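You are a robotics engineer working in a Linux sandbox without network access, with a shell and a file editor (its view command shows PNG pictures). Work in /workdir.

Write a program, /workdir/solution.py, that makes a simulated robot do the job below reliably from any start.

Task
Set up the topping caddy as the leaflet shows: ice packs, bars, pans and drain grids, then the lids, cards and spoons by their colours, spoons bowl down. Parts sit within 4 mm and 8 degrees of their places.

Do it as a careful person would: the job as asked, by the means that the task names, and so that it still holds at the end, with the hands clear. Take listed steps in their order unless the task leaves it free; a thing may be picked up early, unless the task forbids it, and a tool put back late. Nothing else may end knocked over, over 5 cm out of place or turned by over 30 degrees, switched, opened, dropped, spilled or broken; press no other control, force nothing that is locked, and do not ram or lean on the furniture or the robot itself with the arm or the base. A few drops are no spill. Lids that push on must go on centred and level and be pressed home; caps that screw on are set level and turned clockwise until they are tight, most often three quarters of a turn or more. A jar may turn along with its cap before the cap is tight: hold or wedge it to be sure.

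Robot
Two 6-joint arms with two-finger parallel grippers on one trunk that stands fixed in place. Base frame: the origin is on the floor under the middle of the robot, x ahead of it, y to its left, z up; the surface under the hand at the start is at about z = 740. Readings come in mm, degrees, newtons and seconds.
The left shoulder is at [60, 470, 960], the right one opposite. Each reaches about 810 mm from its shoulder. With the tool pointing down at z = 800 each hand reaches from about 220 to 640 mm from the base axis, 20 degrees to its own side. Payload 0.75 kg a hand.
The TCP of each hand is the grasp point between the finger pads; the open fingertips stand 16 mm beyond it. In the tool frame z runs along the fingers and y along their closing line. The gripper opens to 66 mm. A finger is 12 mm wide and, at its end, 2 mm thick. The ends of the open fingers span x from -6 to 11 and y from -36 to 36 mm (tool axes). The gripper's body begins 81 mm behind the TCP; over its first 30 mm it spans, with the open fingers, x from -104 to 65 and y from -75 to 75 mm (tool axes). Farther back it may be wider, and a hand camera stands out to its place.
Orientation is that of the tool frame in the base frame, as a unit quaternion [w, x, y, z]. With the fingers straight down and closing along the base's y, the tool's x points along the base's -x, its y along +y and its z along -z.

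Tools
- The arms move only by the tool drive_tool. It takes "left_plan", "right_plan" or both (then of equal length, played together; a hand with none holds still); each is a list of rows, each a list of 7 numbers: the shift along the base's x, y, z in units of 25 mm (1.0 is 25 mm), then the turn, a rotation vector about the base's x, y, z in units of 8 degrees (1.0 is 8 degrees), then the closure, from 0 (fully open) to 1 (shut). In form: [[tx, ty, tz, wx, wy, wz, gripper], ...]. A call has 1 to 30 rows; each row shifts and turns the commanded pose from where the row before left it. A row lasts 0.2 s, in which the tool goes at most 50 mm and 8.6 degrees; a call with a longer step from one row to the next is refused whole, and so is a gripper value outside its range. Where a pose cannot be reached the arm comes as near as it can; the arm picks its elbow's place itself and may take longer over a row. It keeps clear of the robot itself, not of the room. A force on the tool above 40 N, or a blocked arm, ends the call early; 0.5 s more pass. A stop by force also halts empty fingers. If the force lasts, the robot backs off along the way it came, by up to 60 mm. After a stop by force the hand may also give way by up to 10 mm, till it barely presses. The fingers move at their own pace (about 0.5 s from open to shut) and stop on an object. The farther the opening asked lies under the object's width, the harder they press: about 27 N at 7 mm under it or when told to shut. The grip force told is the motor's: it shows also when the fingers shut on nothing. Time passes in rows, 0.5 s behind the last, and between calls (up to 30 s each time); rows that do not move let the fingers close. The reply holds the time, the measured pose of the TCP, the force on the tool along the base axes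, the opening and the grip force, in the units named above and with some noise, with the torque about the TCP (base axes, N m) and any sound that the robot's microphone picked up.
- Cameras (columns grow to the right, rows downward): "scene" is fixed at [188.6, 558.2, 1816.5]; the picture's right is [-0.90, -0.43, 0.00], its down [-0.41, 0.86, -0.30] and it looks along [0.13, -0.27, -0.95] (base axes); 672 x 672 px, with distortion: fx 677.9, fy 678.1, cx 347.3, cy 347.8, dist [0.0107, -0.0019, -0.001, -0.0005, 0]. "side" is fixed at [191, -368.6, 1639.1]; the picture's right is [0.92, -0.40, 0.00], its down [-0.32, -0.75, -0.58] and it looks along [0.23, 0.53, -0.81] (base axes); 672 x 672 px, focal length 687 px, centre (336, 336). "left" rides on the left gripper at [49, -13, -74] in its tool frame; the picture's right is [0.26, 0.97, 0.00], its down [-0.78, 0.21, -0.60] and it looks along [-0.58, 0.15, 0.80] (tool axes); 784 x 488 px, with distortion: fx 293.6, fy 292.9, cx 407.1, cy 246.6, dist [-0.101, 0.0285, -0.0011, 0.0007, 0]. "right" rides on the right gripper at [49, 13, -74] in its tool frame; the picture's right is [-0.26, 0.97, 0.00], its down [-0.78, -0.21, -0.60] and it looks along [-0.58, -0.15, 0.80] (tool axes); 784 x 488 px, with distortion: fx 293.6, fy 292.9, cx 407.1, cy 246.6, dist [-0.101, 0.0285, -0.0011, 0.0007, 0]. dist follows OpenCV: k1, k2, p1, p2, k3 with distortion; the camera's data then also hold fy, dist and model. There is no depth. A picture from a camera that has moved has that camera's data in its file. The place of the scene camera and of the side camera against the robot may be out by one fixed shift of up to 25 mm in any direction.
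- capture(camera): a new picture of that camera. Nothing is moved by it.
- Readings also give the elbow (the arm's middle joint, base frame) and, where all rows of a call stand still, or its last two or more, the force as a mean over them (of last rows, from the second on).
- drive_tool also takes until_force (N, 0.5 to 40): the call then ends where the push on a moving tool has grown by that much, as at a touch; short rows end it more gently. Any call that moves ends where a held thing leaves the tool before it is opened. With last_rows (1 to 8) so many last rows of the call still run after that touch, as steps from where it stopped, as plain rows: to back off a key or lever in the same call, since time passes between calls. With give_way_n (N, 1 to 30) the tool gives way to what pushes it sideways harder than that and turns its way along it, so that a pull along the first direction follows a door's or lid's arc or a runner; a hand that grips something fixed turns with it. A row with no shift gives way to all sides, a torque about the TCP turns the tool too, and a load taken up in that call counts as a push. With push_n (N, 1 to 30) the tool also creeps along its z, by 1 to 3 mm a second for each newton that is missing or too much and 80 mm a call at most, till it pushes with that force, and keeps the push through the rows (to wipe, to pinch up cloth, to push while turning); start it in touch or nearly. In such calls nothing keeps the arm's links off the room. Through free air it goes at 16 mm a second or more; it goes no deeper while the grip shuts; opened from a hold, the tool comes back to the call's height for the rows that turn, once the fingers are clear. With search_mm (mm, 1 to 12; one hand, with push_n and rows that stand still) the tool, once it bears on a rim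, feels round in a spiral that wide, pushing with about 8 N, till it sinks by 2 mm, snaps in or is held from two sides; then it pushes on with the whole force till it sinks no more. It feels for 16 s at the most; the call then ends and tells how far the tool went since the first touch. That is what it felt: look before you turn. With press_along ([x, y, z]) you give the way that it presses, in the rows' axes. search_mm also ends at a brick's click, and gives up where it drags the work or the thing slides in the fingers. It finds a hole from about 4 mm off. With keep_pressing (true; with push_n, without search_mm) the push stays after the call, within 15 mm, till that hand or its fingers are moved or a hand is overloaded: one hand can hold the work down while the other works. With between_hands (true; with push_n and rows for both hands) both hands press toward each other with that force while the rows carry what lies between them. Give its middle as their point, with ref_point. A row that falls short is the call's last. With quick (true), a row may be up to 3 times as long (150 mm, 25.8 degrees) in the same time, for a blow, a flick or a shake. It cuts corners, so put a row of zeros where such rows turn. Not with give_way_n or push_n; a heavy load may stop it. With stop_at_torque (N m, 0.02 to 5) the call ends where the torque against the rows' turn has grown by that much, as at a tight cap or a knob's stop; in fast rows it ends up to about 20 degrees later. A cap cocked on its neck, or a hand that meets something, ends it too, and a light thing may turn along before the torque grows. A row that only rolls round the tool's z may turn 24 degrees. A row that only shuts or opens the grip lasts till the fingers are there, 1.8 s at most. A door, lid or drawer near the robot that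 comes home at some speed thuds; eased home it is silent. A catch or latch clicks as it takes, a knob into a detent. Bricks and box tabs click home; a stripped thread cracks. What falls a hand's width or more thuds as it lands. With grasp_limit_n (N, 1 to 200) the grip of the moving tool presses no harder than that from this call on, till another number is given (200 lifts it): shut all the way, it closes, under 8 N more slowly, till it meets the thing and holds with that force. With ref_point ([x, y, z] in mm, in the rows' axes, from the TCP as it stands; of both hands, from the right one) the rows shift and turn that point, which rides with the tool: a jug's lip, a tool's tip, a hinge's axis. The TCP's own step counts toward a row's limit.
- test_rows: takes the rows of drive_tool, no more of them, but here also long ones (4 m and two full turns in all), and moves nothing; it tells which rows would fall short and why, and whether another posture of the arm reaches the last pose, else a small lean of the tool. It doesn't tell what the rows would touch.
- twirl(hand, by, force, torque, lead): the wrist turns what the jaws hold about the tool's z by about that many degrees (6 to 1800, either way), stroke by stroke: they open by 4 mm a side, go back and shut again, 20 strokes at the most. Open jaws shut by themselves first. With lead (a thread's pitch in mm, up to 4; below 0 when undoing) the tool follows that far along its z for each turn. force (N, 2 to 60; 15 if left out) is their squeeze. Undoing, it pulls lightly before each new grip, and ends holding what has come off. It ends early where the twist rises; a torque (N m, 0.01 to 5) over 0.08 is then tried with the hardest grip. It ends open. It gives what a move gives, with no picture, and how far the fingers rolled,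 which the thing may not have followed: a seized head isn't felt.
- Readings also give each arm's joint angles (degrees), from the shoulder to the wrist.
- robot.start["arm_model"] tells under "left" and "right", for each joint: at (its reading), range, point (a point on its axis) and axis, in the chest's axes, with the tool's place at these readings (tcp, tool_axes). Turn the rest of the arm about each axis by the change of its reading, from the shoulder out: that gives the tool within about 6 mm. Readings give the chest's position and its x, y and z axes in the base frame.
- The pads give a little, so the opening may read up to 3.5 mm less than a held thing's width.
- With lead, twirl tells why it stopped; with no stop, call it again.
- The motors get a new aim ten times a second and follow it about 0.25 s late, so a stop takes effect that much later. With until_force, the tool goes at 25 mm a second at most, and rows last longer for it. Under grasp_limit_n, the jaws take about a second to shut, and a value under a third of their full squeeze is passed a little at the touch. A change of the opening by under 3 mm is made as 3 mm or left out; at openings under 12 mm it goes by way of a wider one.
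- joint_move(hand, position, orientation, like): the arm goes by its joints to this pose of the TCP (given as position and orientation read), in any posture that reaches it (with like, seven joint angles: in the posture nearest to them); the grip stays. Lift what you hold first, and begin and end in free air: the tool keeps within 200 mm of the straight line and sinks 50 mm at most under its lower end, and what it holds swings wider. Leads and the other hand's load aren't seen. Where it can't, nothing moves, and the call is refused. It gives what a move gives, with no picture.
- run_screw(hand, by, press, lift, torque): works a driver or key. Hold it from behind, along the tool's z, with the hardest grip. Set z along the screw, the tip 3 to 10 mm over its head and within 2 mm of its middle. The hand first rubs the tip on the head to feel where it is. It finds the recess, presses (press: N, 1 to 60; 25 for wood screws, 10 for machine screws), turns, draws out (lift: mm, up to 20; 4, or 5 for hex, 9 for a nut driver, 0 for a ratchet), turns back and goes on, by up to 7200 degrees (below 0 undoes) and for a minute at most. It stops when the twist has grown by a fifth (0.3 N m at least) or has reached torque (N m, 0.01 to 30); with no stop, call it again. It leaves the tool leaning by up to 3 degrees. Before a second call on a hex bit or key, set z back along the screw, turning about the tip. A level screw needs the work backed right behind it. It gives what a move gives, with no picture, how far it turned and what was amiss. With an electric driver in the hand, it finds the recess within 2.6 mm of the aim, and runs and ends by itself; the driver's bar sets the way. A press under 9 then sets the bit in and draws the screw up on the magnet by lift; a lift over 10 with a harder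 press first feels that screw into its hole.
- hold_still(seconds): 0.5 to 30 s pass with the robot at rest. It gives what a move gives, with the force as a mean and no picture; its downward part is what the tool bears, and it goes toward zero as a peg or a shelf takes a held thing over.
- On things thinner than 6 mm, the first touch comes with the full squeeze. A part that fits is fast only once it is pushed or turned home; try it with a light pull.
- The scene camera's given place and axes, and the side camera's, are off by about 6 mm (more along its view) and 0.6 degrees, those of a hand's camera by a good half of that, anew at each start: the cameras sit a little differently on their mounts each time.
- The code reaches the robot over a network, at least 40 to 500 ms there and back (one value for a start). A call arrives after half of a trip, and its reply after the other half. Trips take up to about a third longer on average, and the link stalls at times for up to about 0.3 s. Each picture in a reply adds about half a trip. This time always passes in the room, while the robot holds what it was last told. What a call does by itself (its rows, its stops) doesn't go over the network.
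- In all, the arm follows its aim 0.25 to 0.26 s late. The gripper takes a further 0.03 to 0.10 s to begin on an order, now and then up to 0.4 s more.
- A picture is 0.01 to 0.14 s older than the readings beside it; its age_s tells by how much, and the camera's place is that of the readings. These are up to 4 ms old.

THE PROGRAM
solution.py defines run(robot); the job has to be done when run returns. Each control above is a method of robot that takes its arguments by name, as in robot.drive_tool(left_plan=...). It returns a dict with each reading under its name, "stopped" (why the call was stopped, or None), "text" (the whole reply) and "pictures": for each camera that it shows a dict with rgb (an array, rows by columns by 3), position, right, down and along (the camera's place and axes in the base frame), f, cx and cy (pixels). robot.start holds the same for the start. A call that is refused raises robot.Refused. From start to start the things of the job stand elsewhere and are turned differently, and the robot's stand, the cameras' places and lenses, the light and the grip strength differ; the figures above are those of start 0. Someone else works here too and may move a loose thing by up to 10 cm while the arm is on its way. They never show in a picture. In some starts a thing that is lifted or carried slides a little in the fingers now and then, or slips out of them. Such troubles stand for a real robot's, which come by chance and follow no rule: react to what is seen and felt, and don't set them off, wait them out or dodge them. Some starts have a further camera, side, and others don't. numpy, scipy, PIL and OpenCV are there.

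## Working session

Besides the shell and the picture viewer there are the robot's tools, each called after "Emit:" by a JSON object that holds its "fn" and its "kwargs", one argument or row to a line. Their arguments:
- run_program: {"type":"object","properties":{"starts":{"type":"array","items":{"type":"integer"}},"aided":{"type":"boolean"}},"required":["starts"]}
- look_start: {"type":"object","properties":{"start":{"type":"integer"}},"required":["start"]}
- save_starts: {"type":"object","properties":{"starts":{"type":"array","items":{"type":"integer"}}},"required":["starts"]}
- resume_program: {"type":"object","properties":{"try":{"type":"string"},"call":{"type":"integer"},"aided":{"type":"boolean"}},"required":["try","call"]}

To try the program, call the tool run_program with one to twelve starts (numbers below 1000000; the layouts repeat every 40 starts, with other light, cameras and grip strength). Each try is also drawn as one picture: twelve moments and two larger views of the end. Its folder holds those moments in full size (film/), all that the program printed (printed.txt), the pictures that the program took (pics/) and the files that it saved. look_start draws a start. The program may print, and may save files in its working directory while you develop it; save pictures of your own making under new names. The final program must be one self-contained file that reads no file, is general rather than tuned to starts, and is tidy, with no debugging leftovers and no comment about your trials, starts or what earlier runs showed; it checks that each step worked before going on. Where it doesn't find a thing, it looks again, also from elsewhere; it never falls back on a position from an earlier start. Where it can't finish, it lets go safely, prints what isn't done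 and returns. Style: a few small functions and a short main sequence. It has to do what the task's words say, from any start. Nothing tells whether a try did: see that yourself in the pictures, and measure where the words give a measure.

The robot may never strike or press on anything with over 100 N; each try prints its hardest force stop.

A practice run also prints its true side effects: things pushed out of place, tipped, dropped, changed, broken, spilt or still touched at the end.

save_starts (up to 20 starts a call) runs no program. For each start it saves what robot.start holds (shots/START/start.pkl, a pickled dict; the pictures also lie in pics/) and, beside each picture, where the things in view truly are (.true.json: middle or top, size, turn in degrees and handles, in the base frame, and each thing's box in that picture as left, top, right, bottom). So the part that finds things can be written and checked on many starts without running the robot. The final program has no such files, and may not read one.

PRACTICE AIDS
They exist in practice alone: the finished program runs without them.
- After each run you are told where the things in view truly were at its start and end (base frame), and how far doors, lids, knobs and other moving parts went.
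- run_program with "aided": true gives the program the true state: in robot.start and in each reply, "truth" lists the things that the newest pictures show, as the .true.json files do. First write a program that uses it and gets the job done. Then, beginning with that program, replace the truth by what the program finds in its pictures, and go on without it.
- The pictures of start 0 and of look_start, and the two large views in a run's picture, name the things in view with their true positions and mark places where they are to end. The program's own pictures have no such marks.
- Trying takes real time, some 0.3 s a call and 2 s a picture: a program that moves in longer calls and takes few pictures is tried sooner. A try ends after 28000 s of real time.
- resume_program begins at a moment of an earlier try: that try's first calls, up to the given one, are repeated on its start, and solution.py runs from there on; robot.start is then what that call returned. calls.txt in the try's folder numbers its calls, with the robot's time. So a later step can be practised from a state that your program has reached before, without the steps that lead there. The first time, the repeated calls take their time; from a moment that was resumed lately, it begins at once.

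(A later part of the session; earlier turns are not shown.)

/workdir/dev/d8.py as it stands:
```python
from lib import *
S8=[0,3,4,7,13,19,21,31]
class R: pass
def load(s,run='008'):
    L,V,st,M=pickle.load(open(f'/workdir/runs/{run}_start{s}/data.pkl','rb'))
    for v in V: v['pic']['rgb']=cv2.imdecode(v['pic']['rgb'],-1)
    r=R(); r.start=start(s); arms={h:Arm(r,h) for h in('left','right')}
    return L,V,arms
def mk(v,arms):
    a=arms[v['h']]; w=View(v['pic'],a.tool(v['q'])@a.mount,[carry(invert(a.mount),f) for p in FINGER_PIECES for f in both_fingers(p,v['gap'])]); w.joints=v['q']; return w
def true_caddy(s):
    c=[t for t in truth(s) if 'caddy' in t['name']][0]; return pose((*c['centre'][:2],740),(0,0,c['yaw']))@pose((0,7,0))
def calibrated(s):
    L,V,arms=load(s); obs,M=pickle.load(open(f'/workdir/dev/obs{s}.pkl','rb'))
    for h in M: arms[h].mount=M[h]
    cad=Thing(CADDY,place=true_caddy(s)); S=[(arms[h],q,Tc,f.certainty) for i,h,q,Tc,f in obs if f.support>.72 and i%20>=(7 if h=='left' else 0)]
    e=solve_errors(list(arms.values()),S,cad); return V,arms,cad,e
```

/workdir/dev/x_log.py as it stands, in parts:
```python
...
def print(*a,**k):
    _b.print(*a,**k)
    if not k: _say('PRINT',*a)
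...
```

View /workdir/start0/pics/000_scene.png

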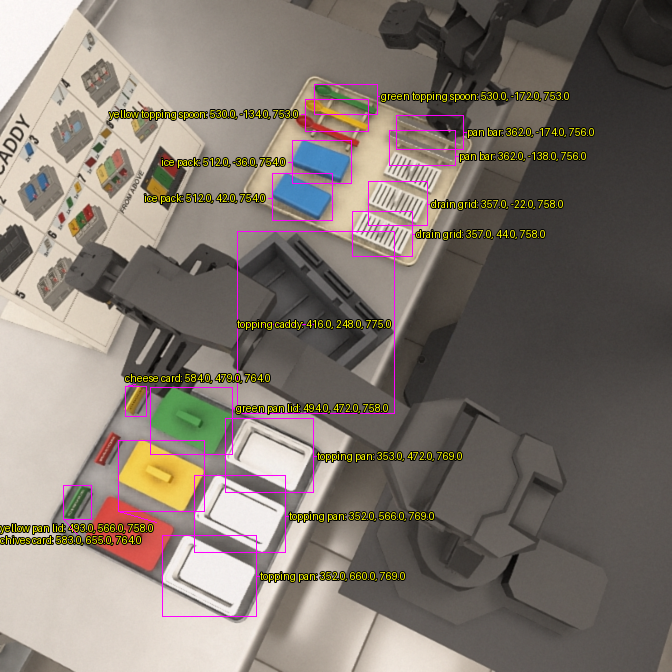

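```bash
cd /workdir && cat dev/worlds.py dev/t.py; cat dev/x_probe3.py; ls runs; cat dev/common.py | head -50
```

```text
from d8 import *
def world(s,rng=None):
    T=Table(); T.caddy.place=true_caddy(s); tr=truth(s); get=lambda n:[t for t in tr if n in t['name']]
    def P(t,z=None,turn=0): return pose((*t['centre'][:2],t['foot_top_z'][0] if z is None else z),(0,0,t['yaw']+turn))
    def add(sh,c,p): T.things.append(Thing(sh,c,p)); return p
    for t in get('ice'): add(ICE,'blue',P(t))
    for t in get('pan bar'): add(BAR,None,P(t,t['centre'][2]-6))
    pans=[add(PAN,None,P(t)) for t in get('topping pan')]
    y=add(LID,'yellow',P(get('yellow pan')[0])); g=add(LID,'green',P(get('green pan')[0])); add(LID,'red',y@invert(g)@y if abs(offset(y,g)[5])<2 else y@pose((-94,0,0)))
    a=add(CARD,'yellow',P(get('cheese')[0])); b=add(CARD,'green',P(get('chives')[0])); c=add(CARD,'red',pose((a[:3,3]+b[:3,3])/2,a[:3,:3]))
    for p in(a,b,c): add(HOLDER,None,p)
    add(TRAY,None,levelled(c,740)@pose((0,-139,0)))
    y=add(SPOON,'yellow',P(get('yellow top')[0],747.5)); add(SPOON,'green',P(get('green top')[0],747.5)); add(SPOON,'red',y@pose((38,0,0)))
    tray=levelled(y,740)@turned(z=180)@pose((-75,-87.5,0)); add(TRAY,None,tray); add(RAILS,None,tray)
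    for t in get('grid'): add(GRID,None,P(t,744 if t['tilt']<2 else 746))
    add(GRID,None,tray@pose((27,-85,4)))
    r=R(); r.start=start(s); arms=[Arm(r,h) for h in('left','right')]
    if rng is not None:
        for a in arms: a.error=rng.normal(size=6)*[1,.2,.2,3,1.3,2.5]
    return T,arms
from worlds import *
cv2.setNumThreads(1)
for s in map(int,sys.argv[1:]):
    T,arms=world(s); used=[]; out=[]; t0=time.time()
    for step in all_slots():
        for sl in step:
            sl.thing=th=min([t for t in T.of_kind(sl.shape,sl.colour) if t not in used],key=lambda t:np.linalg.norm(t.place[:3,3]-arms[0].shoulder))
            g=ways_to_take(T,arms,th); how,o,tk=plan(T,arms,sl,g)
            out.append((how[0] if how!='seat' else '')+('%s%.1f'%(o.arm.side[0].upper(),o.cost) if np.isfinite(o.cost) else 'XX%d'%len(g))+('@%d'%(o.goal.place[2,3]-740) if how[0]=='p' and np.isfinite(o.cost) else ''))
            th.place=sl.place(T); used.append(th)
        out.append('|')
    print(s,round(yaw_of(T.caddy.place)),' '.join(out),'%.0fs'%(time.time()-t0),flush=True)
import pickle
def run(robot):
    table, arms = Table(), [Arm(robot, "left"), Arm(robot, "right")]
    for a in arms:
        a.aim=a.forward(a.joints+a.lead(a.joints,0)); a.sag=np.zeros(6)
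    for a in arms: park(table,a)
    rng=np.random.default_rng(1); out=[]; a=arms[0]; n=0
    for _ in range(20000):
        q=rng.uniform([-100,-20,22,-150,14,-150],[-20,69,150,150,122,150]); t=a.forward(q); w=backed(t,200)[:3,3]
        if not(760<t[2,3]<1000 and t[0,3]>250 and t[2,2]<.2 and w[0]<270): continue
        mid=q.copy(); mid[0]+=30
        path=np.vstack([np.linspace(a.joints,mid,14)[1:],np.linspace(mid,q,9)[1:]]); aim=a.aim; rows=[]
        for j in path:
            p=a.forward(j); rows.append([*map(float,np.r_[p[:3,3]-aim[:3,3],to_twist(p@invert(aim))[3:]]/(25,25,25,8,8,8)),0.]); aim=p
        try: r=robot.test_rows(left_plan=rows); out.append((q,r['text']))
        except robot.Refused as e: out.append((q,'REFUSED '+str(e)))
        n+=1
        if n>=350: break
    pickle.dump(out,open('probe.pkl','wb'))
LIMIT=500
003_start0
004_start0
005_start0
006_start0
007_start0
007_start3
008_start0
008_start13
008_start19
008_start21
008_start3
008_start31
008_start4
008_start7
009_start0
010_start0
010_start11
010_start23
011_start0
012_start0
013_start0
import json,pickle,glob,numpy as np,cv2
def truth(s):
    d={}
    out=[]
    for f in glob.glob(f'/workdir/shots/{s}/pics/*.true.json'):
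        for t in json.load(open(f))['things']:
            k=(t['name'],tuple(t['centre']))
            if k not in d: d[k]=t
    return sorted(d.values(),key=lambda t:(t['name'],t['centre']))
def start(s): return pickle.load(open(f'/workdir/shots/{s}/start.pkl','rb'))
def save(n,rgb): cv2.imwrite(f'/workdir/v/{n}.png',cv2.cvtColor(np.ascontiguousarray(rgb),cv2.COLOR_RGB2BGR))
def gam(a,g=0.6): return (255*(a/255.)**g).astype('uint8')
def sheet(ims,n,scale=1,labels=None):
    ims=[cv2.resize(i,None,fx=scale,fy=scale,interpolation=cv2.INTER_CUBIC if scale>1 else cv2.INTER_AREA) if scale!=1 else i.copy() for i in ims]
    if labels is not None:
        for i,l in zip(ims,labels): cv2.putText(i,str(l),(4,18),0,0.6,(255,0,255),2)
    while len(ims)%n: ims.append(ims[0]*0)
    return np.vstack([np.hstack(ims[i:i+n]) for i in range(0,len(ims),n)])
from scipy.spatial.transform import Rotation as Rot
def pose(p=(0,0,0),yaw=0,R=None):
    T=np.eye(4); T[:3,3]=p; T[:3,:3]=Rot.from_euler('z',yaw,degrees=True).as_matrix() if R is None else R; return T
def camT(pic):
    R=np.array([pic['right'],pic['down'],pic['along']],float).T; u,_,v=np.linalg.svd(R)
    return pose(pic['position'],R=u@v)
def proj(pic,Pc):
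    z=np.maximum(Pc[...,2],1e-3); x=Pc[...,0]/z; y=Pc[...,1]/z
    k1,k2,p1,p2,k3=pic.get('dist',[0]*5); r=np.minimum(x*x+y*y,4.)
    g=1+r*(k1+r*(k2+r*k3))
    return np.stack([pic['f']*(x*g+2*p1*x*y+p2*(r+2*x*x))+pic['cx'],pic.get('fy',pic['f'])*(y*g+p1*(r+2*y*y)+2*p2*x*y)+pic['cy']],-1)
def app(T,P): return P@T[:3,:3].T+T[:3,3]
inv=np.linalg.inv
def rectify(pic,Tco,z,xr,yr,res=3,axis='z'):
    xs=np.arange(xr[0],xr[1],1/res); ys=np.arange(yr[1],yr[0],-1/res)
    X,Y=np.meshgrid(xs,ys); Z=X*0+z
    P={'z':[X,Y,Z],'y':[X,Z,Y],'x':[Z,X,Y]}[axis]
    uv=proj(pic,app(Tco,np.stack(P,-1))).astype('float32')
    im=cv2.remap(pic['rgb'],uv[...,0],uv[...,1],cv2.INTER_CUBIC)
    return im
def grid(im,xr,yr,res,step=20):
    im=im.copy()
    for x in range(int(np.ceil(xr[0]/step)*step),int(xr[1]),step):
        c=int(round((x-xr[0])*res)); im[::6,c]=(255,0,0); cv2.putText(im,str(x),(c+1,10),0,0.33,(255,0,0),1)
    for y in range(int(np.ceil(yr[0]/step+1e-6)*step),int(yr[1]),step):
        c=int(round((yr[1]-y)*res)); im[c,::6]=(255,0,0); cv2.putText(im,str(y),(1,c-1),0,0.33,(255,0,0),1)
    return im
def plot(series,name,w=1400,h=150,labels=None):
    rows=[]
    cols=[(220,0,0),(0,140,0),(0,0,220),(200,140,0),(0,160,160),(160,0,160)]
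    for k,S in enumerate(series):
        S=np.atleast_2d(np.array(S,float)); im=np.full((h,w,3),255,'uint8'); lo,hi=np.nanmin(S),np.nanmax(S); hi+=1e-9
```

```bash
cd /workdir && cat dev/x_probe2.py; cat dev/x_probe.py; cat dev/ev2.py; cat dev/d8.py; cat dev/ov.py; cat dev/zo.py; ls runs/010_start0 | head; grep -E "FILL|DONE|PRINT|TEXT" runs/010_start0/log.txt | cut -c1-220 | head -70
```

```text
import pickle
def run(robot):
    table, arms = Table(), [Arm(robot, "left"), Arm(robot, "right")]
    for a in arms:
        a.aim=a.forward(a.joints+a.lead(a.joints,0)); a.sag=np.zeros(6)
    park(table,arms[1]); a=arms[0]; rng=np.random.default_rng(1); out=[]
    for heading,radius in((-30,470),(0,330)):
        base=a.joints_for(a.over(heading,radius,130,10)); travel(table,a,base)
        s=np.array([1,1,1,1,-1,1.])
        def go(rows,hold=3):
            aims=[a.forward(q) for q in rows]; a.drive(aims+aims[-1:]*hold,[66]*(len(aims)+hold))
        for name,shares,size in(('eased',[.1,.3,.5,.7,.85,.95,1],1.5),('even',[1/3,2/3,1],1.5),('single',[1],1.5),('eased',[.1,.3,.5,.7,.85,.95,1],.5),('single',[1],.5)):
            for k in range(9):
                c=base+rng.uniform(-.4,.4,6)
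                back=s*(size+2*np.array([.12,.85,.37,.1,.1,.1]))
                go([c-back],2)
                go([c-back*(1-x) for x in shares])
                q1=a.joints.copy()
                go([c],0)
                out.append((heading,name,size,c,q1,a.joints.copy()))
    pickle.dump(out,open('probe.pkl','wb'))
import pickle
def run(robot):
    a=Arm(robot,'left'); L=[]
    a.aim=a.forward(a.joints+a.lead(a.joints,0))
    q=a.joints_for(a.over(-30,480,170,15)); 
    a.drive([a.forward(x) for x in np.linspace(a.joints,q,12)],[66]*12)
    def rec(tag,c,r): L.append((tag,c.copy(),a.inverse(reading_pose(r,'left')),r['left_joint angles'],r['time_s'],r['left_position']))
    for i in range(8): rec('hold',q,robot.hold_still(seconds=.5))
    class P:
        def drive_tool(s,**k): s.r=robot.drive_tool(**k); return s.r
    p=a.robot=P()
    for j,step in((0,.08),(1,.3),(2,.2),(3,.15),(4,.15),(5,.15)):
        for k in [*range(1,9),*range(7,-9,-1),*range(-7,1)]:
            c=q.copy(); c[j]+=k*step; a.drive([a.forward(c)],[66]); rec(j,c,p.r)
    rng=np.random.default_rng(0)
    for n in(1,4):
      for i in range(30):
        c0=c; c=q+rng.normal(size=6)*[1,2,2,1.5,1.5,1.5]; a.drive([a.forward(x) for x in np.linspace(c0,c,n+1)[1:]],[66]*n); rec('r%d'%n,c,p.r); rec('h%d'%n,c,robot.hold_still(seconds=.5))
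    pickle.dump(L,open('L.pkl','wb'))
LIMIT=400
"""ev2.py RUN... : summary of logged fits (or refits with --refit) against the truth"""
from ev import *
import collections
runs=[a for a in sys.argv[1:] if not a.startswith('-')]; rows=collections.defaultdict(list)
only=[a[2:] for a in sys.argv[1:] if a.startswith('-k')]
for run in runs:
    seen=collections.Counter()
    for d,i,f,t,toB in cases(run):
        if only and not any(o in f['shape'] for o in only): continue
        key=(f['shape'],f['who']); k2=(key,f['colour'],tuple(np.round(np.array(t['centre'])/30))); seen[k2]+=1
        if seen[k2]>2: continue
        place,sup=f['place'],f['support']
        if '--refit' in sys.argv:
            th,vs,ot=rec(d,f); r=fit(th,vs,f['guess'],f['spread'],ot,f['frame']); place,sup=r.place,r.support
        e=err(f,t,toB,place); rows[key].append(np.r_[e,sup])
        if '-v' in sys.argv: print(run,i,f['views'][0][0]['side'][0],key,f['colour'],'%.2f'%sup,e.round(1),t['centre'],t['tilt'])
for k in sorted(rows):
    a=np.array(rows[k]); g=a[a[:,5]>.55]
    if len(g): print('%-34s n%3d bad%2d mean'%(k,len(a),len(a)-len(g)),g.mean(0).round(2),'std',g.std(0).round(1),'max',abs(g[:,:5]).max(0).round(1))
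from lib import *
S8=[0,3,4,7,13,19,21,31]
class R: pass
def load(s,run='008'):
    L,V,st,M=pickle.load(open(f'/workdir/runs/{run}_start{s}/data.pkl','rb'))
    for v in V: v['pic']['rgb']=cv2.imdecode(v['pic']['rgb'],-1)
    r=R(); r.start=start(s); arms={h:Arm(r,h) for h in('left','right')}
    return L,V,arms
def mk(v,arms):
    a=arms[v['h']]; w=View(v['pic'],a.tool(v['q'])@a.mount,[carry(invert(a.mount),f) for p in FINGER_PIECES for f in both_fingers(p,v['gap'])]); w.joints=v['q']; return w
def true_caddy(s):
    c=[t for t in truth(s) if 'caddy' in t['name']][0]; return pose((*c['centre'][:2],740),(0,0,c['yaw']))@pose((0,7,0))
def calibrated(s):
    L,V,arms=load(s); obs,M=pickle.load(open(f'/workdir/dev/obs{s}.pkl','rb'))
    for h in M: arms[h].mount=M[h]
    cad=Thing(CADDY,place=true_caddy(s)); S=[(arms[h],q,Tc,f.certainty) for i,h,q,Tc,f in obs if f.support>.72 and i%20>=(7 if h=='left' else 0)]
    e=solve_errors(list(arms.values()),S,cad); return V,arms,cad,e
"""ov.py RUN fit#... : overlays of logged fits"""
from lib import *
import json
SH={s.name:s for s in(CADDY,TRAY,RAILS,ICE,BAR,PAN,GRID,LID,CARD,SPOON,HOLDER)}
def load_run(run):
    d=glob.glob(f'/workdir/runs/{run}*')[0]; F,TR=pickle.load(open(d+'/fits.pkl','rb')); return d,F,TR
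def view_of(d,data,place):
    data=dict(data); data['rgb']=cv2.imread(sorted([f for f in glob.glob(d+'/pics/*.png') if '/000_' not in f],key=lambda f:int(f.split('/')[-1].split('_')[0]))[data['n']-1])[...,::-1]
    return View(data,place,[carry(invert(data['mount']),f) for p in FINGER_PIECES for f in both_fingers(p,data['gap'])])
def rec(d,f):
    return Thing(SH[f['shape']],f['colour']),[view_of(d,*v) for v in f['views']],[Thing(SH[n],c,p) for n,c,p in f['others']]
if __name__=='__main__':
    d,F,TR=load_run(sys.argv[1]); ims=[]
    for a in sys.argv[2:]:
        grp=[F[int(i)] for i in a.split('+')]; im=None
        for f in grp:
            th,vs,ot=rec(d,f); im=draw(vs[0],[(th,f['place'])],ot,im=im)
            tr=TR.get(f['views'][0][0]['call']) or []
            print(a,th,'sup %.2f'%f['support'],to_twist(f['place']@pose(th.shape.bounds.mean(0))),[(t['centre'],t['yaw'],t['tilt']) for t in tr if f['shape'].split()[-1] in t['name']])
        cv2.putText(im,a,(4,18),0,.6,(255,255,0),2); ims.append(im)
    save('a',sheet(ims,min(2,len(ims))) if len(ims)<5 else sheet(ims,3,.7))
"""zo.py RUN:fit ... : zoomed refits"""
from ov import *
ims=[]
for a in sys.argv[1:]:
    run,i=a.split(':'); d,F,TR=load_run(run); f=F[int(i)]; th,vs,ot=rec(d,f); r=fit(th,vs,f['guess'],f['spread'],ot,f['frame'])
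    v=vs[0]; P,px,n=visible_edges(th.shape,r.place,v,ot); lo=np.maximum(px.min(0)-25,0).astype(int); hi=(px.max(0)+25).astype(int); sc=min(4,int(780/max(hi-lo)*2)/2)
    im=draw(v,[(th,r.place)],ot,sc=sc,g=1)[int(lo[1]*sc):int(hi[1]*sc),int(lo[0]*sc):int(hi[0]*sc)]
    out=np.zeros((780,780,3),np.uint8); im=im[:780,:780]; out[:im.shape[0],:im.shape[1]]=im; cv2.putText(out,a+' %.2f'%r.support,(4,770),0,.6,(255,255,0),2); ims.append(out)
    print(a,to_twist(invert(f['frame'])@r.place@invert(f['guess'])@f['frame']))
save('a',sheet(ims,2))
calls.txt
film
film.png
fits.pkl
log.txt
moves.pkl
pics
printed.txt
solution.py
  69  121 c52  FILL blue ice pack -50
  80  146 c62  PRINT the fingers met something at the blue ice pack
  98  179 c79      TEXT right hand out of reach, approached as far as the arm can: row 1 (row 1: the arm can't take that pose from this posture; short by 0.0 mm and 6.0 degrees)
 109  209 c93  PRINT the fingers met something at the blue ice pack
 125  253 c119  DONE blue ice pack [-1.   3.1  2.9 -1.  -0.2 -0.5]
 125  253 c119  FILL blue ice pack 50
 143  294 c145  PRINT the blue ice pack is not to be found
 160  331 c171  PRINT the blue ice pack is not to be found
 177  367 c197  PRINT the blue ice pack is not to be found
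 193  405 c223  PRINT the blue ice pack is not to be found
 210  442 c249  PRINT the blue ice pack is not to be found
 226  479 c275  PRINT the blue ice pack is not to be found
 226  479 c275  PRINT GIVE UP blue ice pack
 226  479 c275  FILL bar -38
 268  583 c338  DONE bar [-0.2  0.6 -0.6 -0.2 -0.6 -0.4]
 268  583 c338  FILL bar 38
 295  654 c373  PRINT the fingers met something at the bar
 313  702 c404  DONE bar [ 0.   1.2  0.3 -0.4 -1.2 -0. ]
 313  702 c404  FILL pan -76.0
 327  738 c426  DONE pan [ 0.9 -0.2  1.3  0.2 -0.6 -0.2]
 327  738 c426  FILL pan 0.0
 342  776 c448  DONE pan [ 1.6 -1.5  1.3  0.  -0.3 -0.2]
 342  776 c448  FILL pan 76.0
 358  816 c471  DONE pan [-1.2 -0.3  1.4 -0.1 -0.3 -0.2]
 358  816 c471  FILL drain grid -76.0
 359  820 c473  PRINT the drain grid is not where it was
 379  869 c501  DONE drain grid [ 0.3 -0.1  0.6 -0.1 -0.2  0.1]
 379  869 c501  FILL drain grid 0.0
 394  909 c525  DONE drain grid [ 0.2 -0.5  0.9 -0.1 -0.1  0.4]
 394  909 c525  FILL drain grid 76.0
 398  926 c535  PRINT the fingers met something at the drain grid
 413  961 c556  DONE drain grid [-1.4  0.7  0.8 -0.1 -0.  -0.3]
 413  961 c556  FILL yellow lid -76.0
 426  993 c575  DONE yellow lid [ 3.5  0.5  0.6  0.3  0.3 -0. ]
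 426  993 c575  FILL green lid 0.0
 439 1028 c595  DONE green lid [ 3.1 -0.2  0.5  0.6 -0.1 -0.3]
 439 1028 c595  FILL red lid 76.0
 453 1064 c616  DONE red lid [ 0.   0.6  0.9 -0.   0.3 -0. ]
 453 1064 c616  FILL yellow card -76.0
 469 1104 c638  DONE yellow card [0.5 0.  1.7 0.2 0.  0.1]
 469 1104 c638  FILL green card 0.0
 487 1147 c662  DONE green card [-0.3  0.1 -0.5 -0.8 -0.1  0.1]
 487 1147 c662  FILL red card 76.0
 492 1164 c671  PRINT the fingers met something at the red card
 515 1219 c709  DONE red card [ 1.1  0.1 -0.   0.3  0.2  0.8]
 515 1219 c709  FILL yellow spoon -76.0
 553 1321 c766  DONE yellow spoon [ 1.6  2.7 -0.  -1.1 -0.3  0. ]
 553 1321 c766  FILL green spoon 0.0
 590 1411 c817  DONE green spoon [-1.9  1.7 -2.6 -4.  -0.   0.7]
 590 1411 c817  FILL red spoon 76.0
 647 1543 c893  PRINT the red spoon is not to be found
 670 1593 c925  PRINT the red spoon is not to be found
 692 1643 c957  PRINT the red spoon is not to be found
 692 1643 c957  PRINT GIVE UP red spoon
 692 1643 c957  PRINT calls 957 real 692 s, in robot 616 s, cpu 76 s alarm True
```

```bash
cd /workdir && grep -h -E "left the|stopped" runs/010*/log.txt runs/009*/log.txt | cut -c1-250 | head; grep -h "TEXT" runs/010*/log.txt | sed 's/.*TEXT//' | cut -c1-200 | sort | uniq -c | sort -rn | head -40; cat dev/ev.py; python - <<'E'
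import pickle
F,T=pickle.load(open('/workdir/runs/010_start0/fits.pkl','rb'))
k=sorted(T)[100]; print(T[k][:3], len(T[k]))
E
```

```text
1232 2844 c1749  PRINT the left arm was stopped: stopped in row 7 (left hand): the force on the tool passed its limit at 40 N (the readings are from after the stop); the commanded pose is now the measured one
1235 2850 c1754  PRINT the left arm was stopped: stopped in row 6 (left hand): the force on the tool passed its limit at 40 N (the readings are from after the stop); the commanded pose is now the measured one
1255 2879 c1766  PRINT the left arm was stopped: stopped in row 13 (left hand): the force on the tool passed its limit at 41 N (the readings are from after the stop); the commanded pose is now the measured one
 821 2042 c1087  PRINT the right arm was stopped: stopped in row 5 (right hand): the arm was blocked; the commanded pose is now the measured one
 856 2116 c1109  PRINT the left arm was stopped: stopped in row 4 (left hand): the force on the tool passed its limit at 43 N (the readings are from after the stop); the commanded pose is now the measured one
 311  794 c453      TEXT stopped in row 9 (left hand): the held thing left the tool; the commanded pose is now the measured one
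 311  794 c453    PRINT the left arm was stopped: stopped in row 9 (left hand): the held thing left the tool; the commanded pose is now the measured one
      4  left hand out of reach, approached as far as the arm can: row 1 (row 1: the arm would meet the robot's body; short by 12.0 mm and 8.0 degrees)
      2  left hand out of reach, approached as far as the arm can: row 1 (row 1: the arm would meet the robot's body; short by 17.0 mm and 6.0 degrees)
      2  left hand out of reach, approached as far as the arm can: row 1 (row 1: the arm would meet the robot's body; short by 17.0 mm and 5.0 degrees)
      2  left hand out of reach, approached as far as the arm can: row 1 (row 1: the arm would meet the robot's body; short by 13.0 mm and 8.0 degrees)
      2  left hand out of reach, approached as far as the arm can: row 1 (row 1: the arm is stretched; short by 19.0 mm and 6.0 degrees)
      2  heard: thud
      1  right hand out of reach, approached as far as the arm can: row 9 (row 9: the arm would meet the other arm; short by 4.0 mm and 3.0 degrees)
      1  right hand out of reach, approached as far as the arm can: row 8 (row 8: the arm would meet the robot's body; short by 8.0 mm and 6.0 degrees)
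      1  right hand out of reach, approached as far as the arm can: row 6 (row 6: the arm is stretched; short by 15.0 mm and 7.0 degrees)
      1  right hand out of reach, approached as far as the arm can: row 5 (row 5: joint 2 at its end (1 is at the shoulder); short by 7.0 mm and 2.0 degrees)
      1  right hand out of reach, approached as far as the arm can: row 4 (row 4: the arm is stretched; short by 10.0 mm and 8.0 degrees)
      1  right hand out of reach, approached as far as the arm can: row 3 (row 3: joint 4 at its end (1 is at the shoulder); short by 13.0 mm and 8.0 degrees)
      1  right hand out of reach, approached as far as the arm can: row 20 (row 20: joint 2 at its end (1 is at the shoulder); short by 5.0 mm and 4.0 degrees)
      1  right hand out of reach, approached as far as the arm can: row 2 (row 2: the arm is stretched; short by 17.0 mm and 8.0 degrees)
      1  right hand out of reach, approached as far as the arm can: row 2 (row 2: joint 2 at its end (1 is at the shoulder); short by 22.0 mm and 1.0 degrees)
      1  right hand out of reach, approached as far as the arm can: row 18 (row 18: joint 6 at its end (1 is at the shoulder); short by 3.0 mm and 4.0 degrees)
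      1  right hand out of reach, approached as far as the arm can: row 16 (row 16: joint 6 at its end (1 is at the shoulder); short by 9.0 mm and 9.0 degrees)
      1  right hand out of reach, approached as far as the arm can: row 10 (row 10: the arm would meet the other arm; short by 8.0 mm and 6.0 degrees)
      1  right hand out of reach, approached as far as the arm can: row 1 (row 1: the arm would meet the other arm; short by 11.0 mm and 7.0 degrees)
      1  right hand out of reach, approached as far as the arm can: row 1 (row 1: the arm can't take that pose from this posture; short by 0.0 mm and 6.0 degrees)
      1  right hand out of reach, approached as far as the arm can: row 1 (row 1: joint 6 at its end (1 is at the shoulder); short by 1.0 mm and 4.0 degrees)
      1  right hand out of reach, approached as far as the arm can: row 1 (row 1: joint 4 at its end (1 is at the shoulder); short by 18.0 mm and 8.0 degrees)
      1  right hand out of reach, approached as far as the arm can: row 1 (row 1: joint 2 at its end (1 is at the shoulder); short by 29.0 mm and 8.0 degrees)
      1  left hand out of reach, approached as far as the arm can: row 9 (row 9: joint 2 at its end (1 is at the shoulder); short by 18.0 mm and 8.0 degrees)
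      1  left hand out of reach, approached as far as the arm can: row 8 (row 8: the arm is stretched; short by 5.0 mm and 5.0 degrees)
      1  left hand out of reach, approached as far as the arm can: row 6 (row 6: the arm would meet the robot's body; short by 10.0 mm and 8.0 degrees)
      1  left hand out of reach, approached as far as the arm can: row 6 (row 6: the arm is stretched; short by 12.0 mm and 8.0 degrees)
      1  left hand out of reach, approached as far as the arm can: row 6 (row 6: joint 2 at its end (1 is at the shoulder); short by 25.0 mm and 5.0 degrees)
      1  left hand out of reach, approached as far as the arm can: row 5 (row 5: joint 2 at its end (1 is at the shoulder); short by 29.0 mm and 2.0 degrees)
      1  left hand out of reach, approached as far as the arm can: row 5 (row 5: joint 2 at its end (1 is at the shoulder); short by 28.0 mm and 2.0 degrees)
      1  left hand out of reach, approached as far as the arm can: row 4 (row 4: the arm would meet the robot's body; short by 19.0 mm and 0.0 degrees)
      1  left hand out of reach, approached as far as the arm can: row 3 (row 3: the arm would meet the robot's body; short by 9.0 mm and 7.0 degrees)
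      1  left hand out of reach, approached as far as the arm can: row 3 (row 3: the arm would meet the robot's body; short by 8.0 mm and 7.0 degrees)
      1  left hand out of reach, approached as far as the arm can: row 3 (row 3: the arm would meet the robot's body; short by 13.0 mm and 3.0 degrees)
      1  left hand out of reach, approached as far as the arm can: row 3 (row 3: the arm would meet the robot's body; short by 12.0 mm and 8.0 degrees)
      1  left hand out of reach, approached as far as the arm can: row 3 (row 3: the arm would meet the robot's body; short by 11.0 mm and 8.0 degrees)
      1  left hand out of reach, approached as far as the arm can: row 3 (row 3: the arm would meet the robot's body; short by 10.0 mm and 7.0 degrees)
      1  left hand out of reach, approached as far as the arm can: row 3 (row 3: the arm is stretched; short by 15.0 mm and 6.0 degrees) heard: thud
      1  left hand out of reach, approached as far as the arm can: row 3 (row 3: joint 2 at its end (1 is at the shoulder); short by 8.0 mm and 0.0 degrees)
      1  left hand out of reach, approached as far as the arm can: row 3 (row 3: joint 2 at its end (1 is at the shoulder); short by 44.0 mm and 4.0 degrees)
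"""ev.py RUN [kind] : logged fits against the truth, in the thing's axes"""
from ov import *
from scipy.optimize import least_squares
KEY={'ice pack':'ice','bar':'pan bar','pan':'topping pan','drain grid':'grid','lid':'lid','card':'card','spoon':'spoon','caddy':'caddy'}
class R: pass
def add_base(F):
    if 'base' in F[-1]['views'][0][0]: return
    r=R(); r.start=start(0)
    for side in('left','right'):
        a=Arm(r,side); vs=[f['views'][0] for f in F if f['who'] in('look_at','look_at_caddy') and f['views'][0][0]['side']==side][:40]
        def res(x):
            a.error,a.flange=x[:6],from_twist(x[6:]); return np.concatenate([offset(a.tool(d['joints'])@d['mount'],p) for d,p in vs]+[x*1e-4])
        res(least_squares(res,np.zeros(12)).x)
        for f in F:
            for d,p in f['views']:
                if d['side']==side: d['base']=a.tool(d['joints'])@d['mount']
def middle(sh,p): return carry(p,sh.bounds.mean(0))
def cases(run,whos=('look_at','look_at_held','hand_over')):
    d,F,TR=load_run(run); add_base(F); offs=[]
    for f in F:
        if f['who']=='look_at_caddy' and f['support']>.7:
            t=[t for t in TR[f['views'][0][0]['call']] if 'caddy' in t['name']]
            if t: offs.append(middle(CADDY,f['place'])-t[0]['centre'])
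    off=np.median(offs,0)
    for i,f in enumerate(F):
        if f['who'] not in whos or f['shape'] not in KEY: continue
        data,vp=f['views'][0]; toB=pose(-off)@data['base']@invert(vp); sh=SH[f['shape']]
        tr=[t for t in TR.get(data['call']) or [] if KEY[f['shape']] in t['name']]
        if not tr: continue
        t=min(tr,key=lambda t:np.linalg.norm(middle(sh,toB@f['place'])-t['centre']))
        if np.linalg.norm(middle(sh,toB@f['place'])-t['centre'])>25: continue
        yield d,i,f,t,toB
def err(f,t,toB,place):
    sh=SH[f['shape']]; p=toB@place; e=middle(sh,p)-t['centre']
    return np.r_[levelled(p,0)[:3,:3].T@e if sh is not SPOON else e,tilt_of(p)-t['tilt'] if sh is not SPOON else 0,(yaw_of(p)-t['yaw']+90)%180-90 if sh is not SPOON else 0]
if __name__=='__main__':
    for d,i,f,t,toB in cases(sys.argv[1]):
        if len(sys.argv)>2 and sys.argv[2] not in f['shape']: continue
        print(i,f['views'][0][0]['call'],f['views'][0][0]['side'][0],f['who'][8:],f['colour'] or '',f['shape'],'%.2f'%f['support'],err(f,t,toB,f['place']).round(1),t['centre'],t['tilt'])
[{'name': 'topping caddy', 'centre': [416.0, 248.0, 775.0], 'size': [244.0, 202.0, 70.0], 'yaw': -22.0, 'tilt': 0, 'foot_top_z': [740.0, 810.0]}, {'name': 'ice pack', 'centre': [533.0, -4.0, 769.0], 'size': [50.0, 95.0, 20.0], 'yaw': 74.0, 'tilt': 90, 'foot_top_z': [744.0, 794.0]}, {'name': 'pan bar', 'centre': [362.0, -139.0, 756.0], 'size': [12.0, 125.0, 12.0], 'yaw': -90.0, 'tilt': 0, 'foot_top_z': [750.0, 762.0]}] 16
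```

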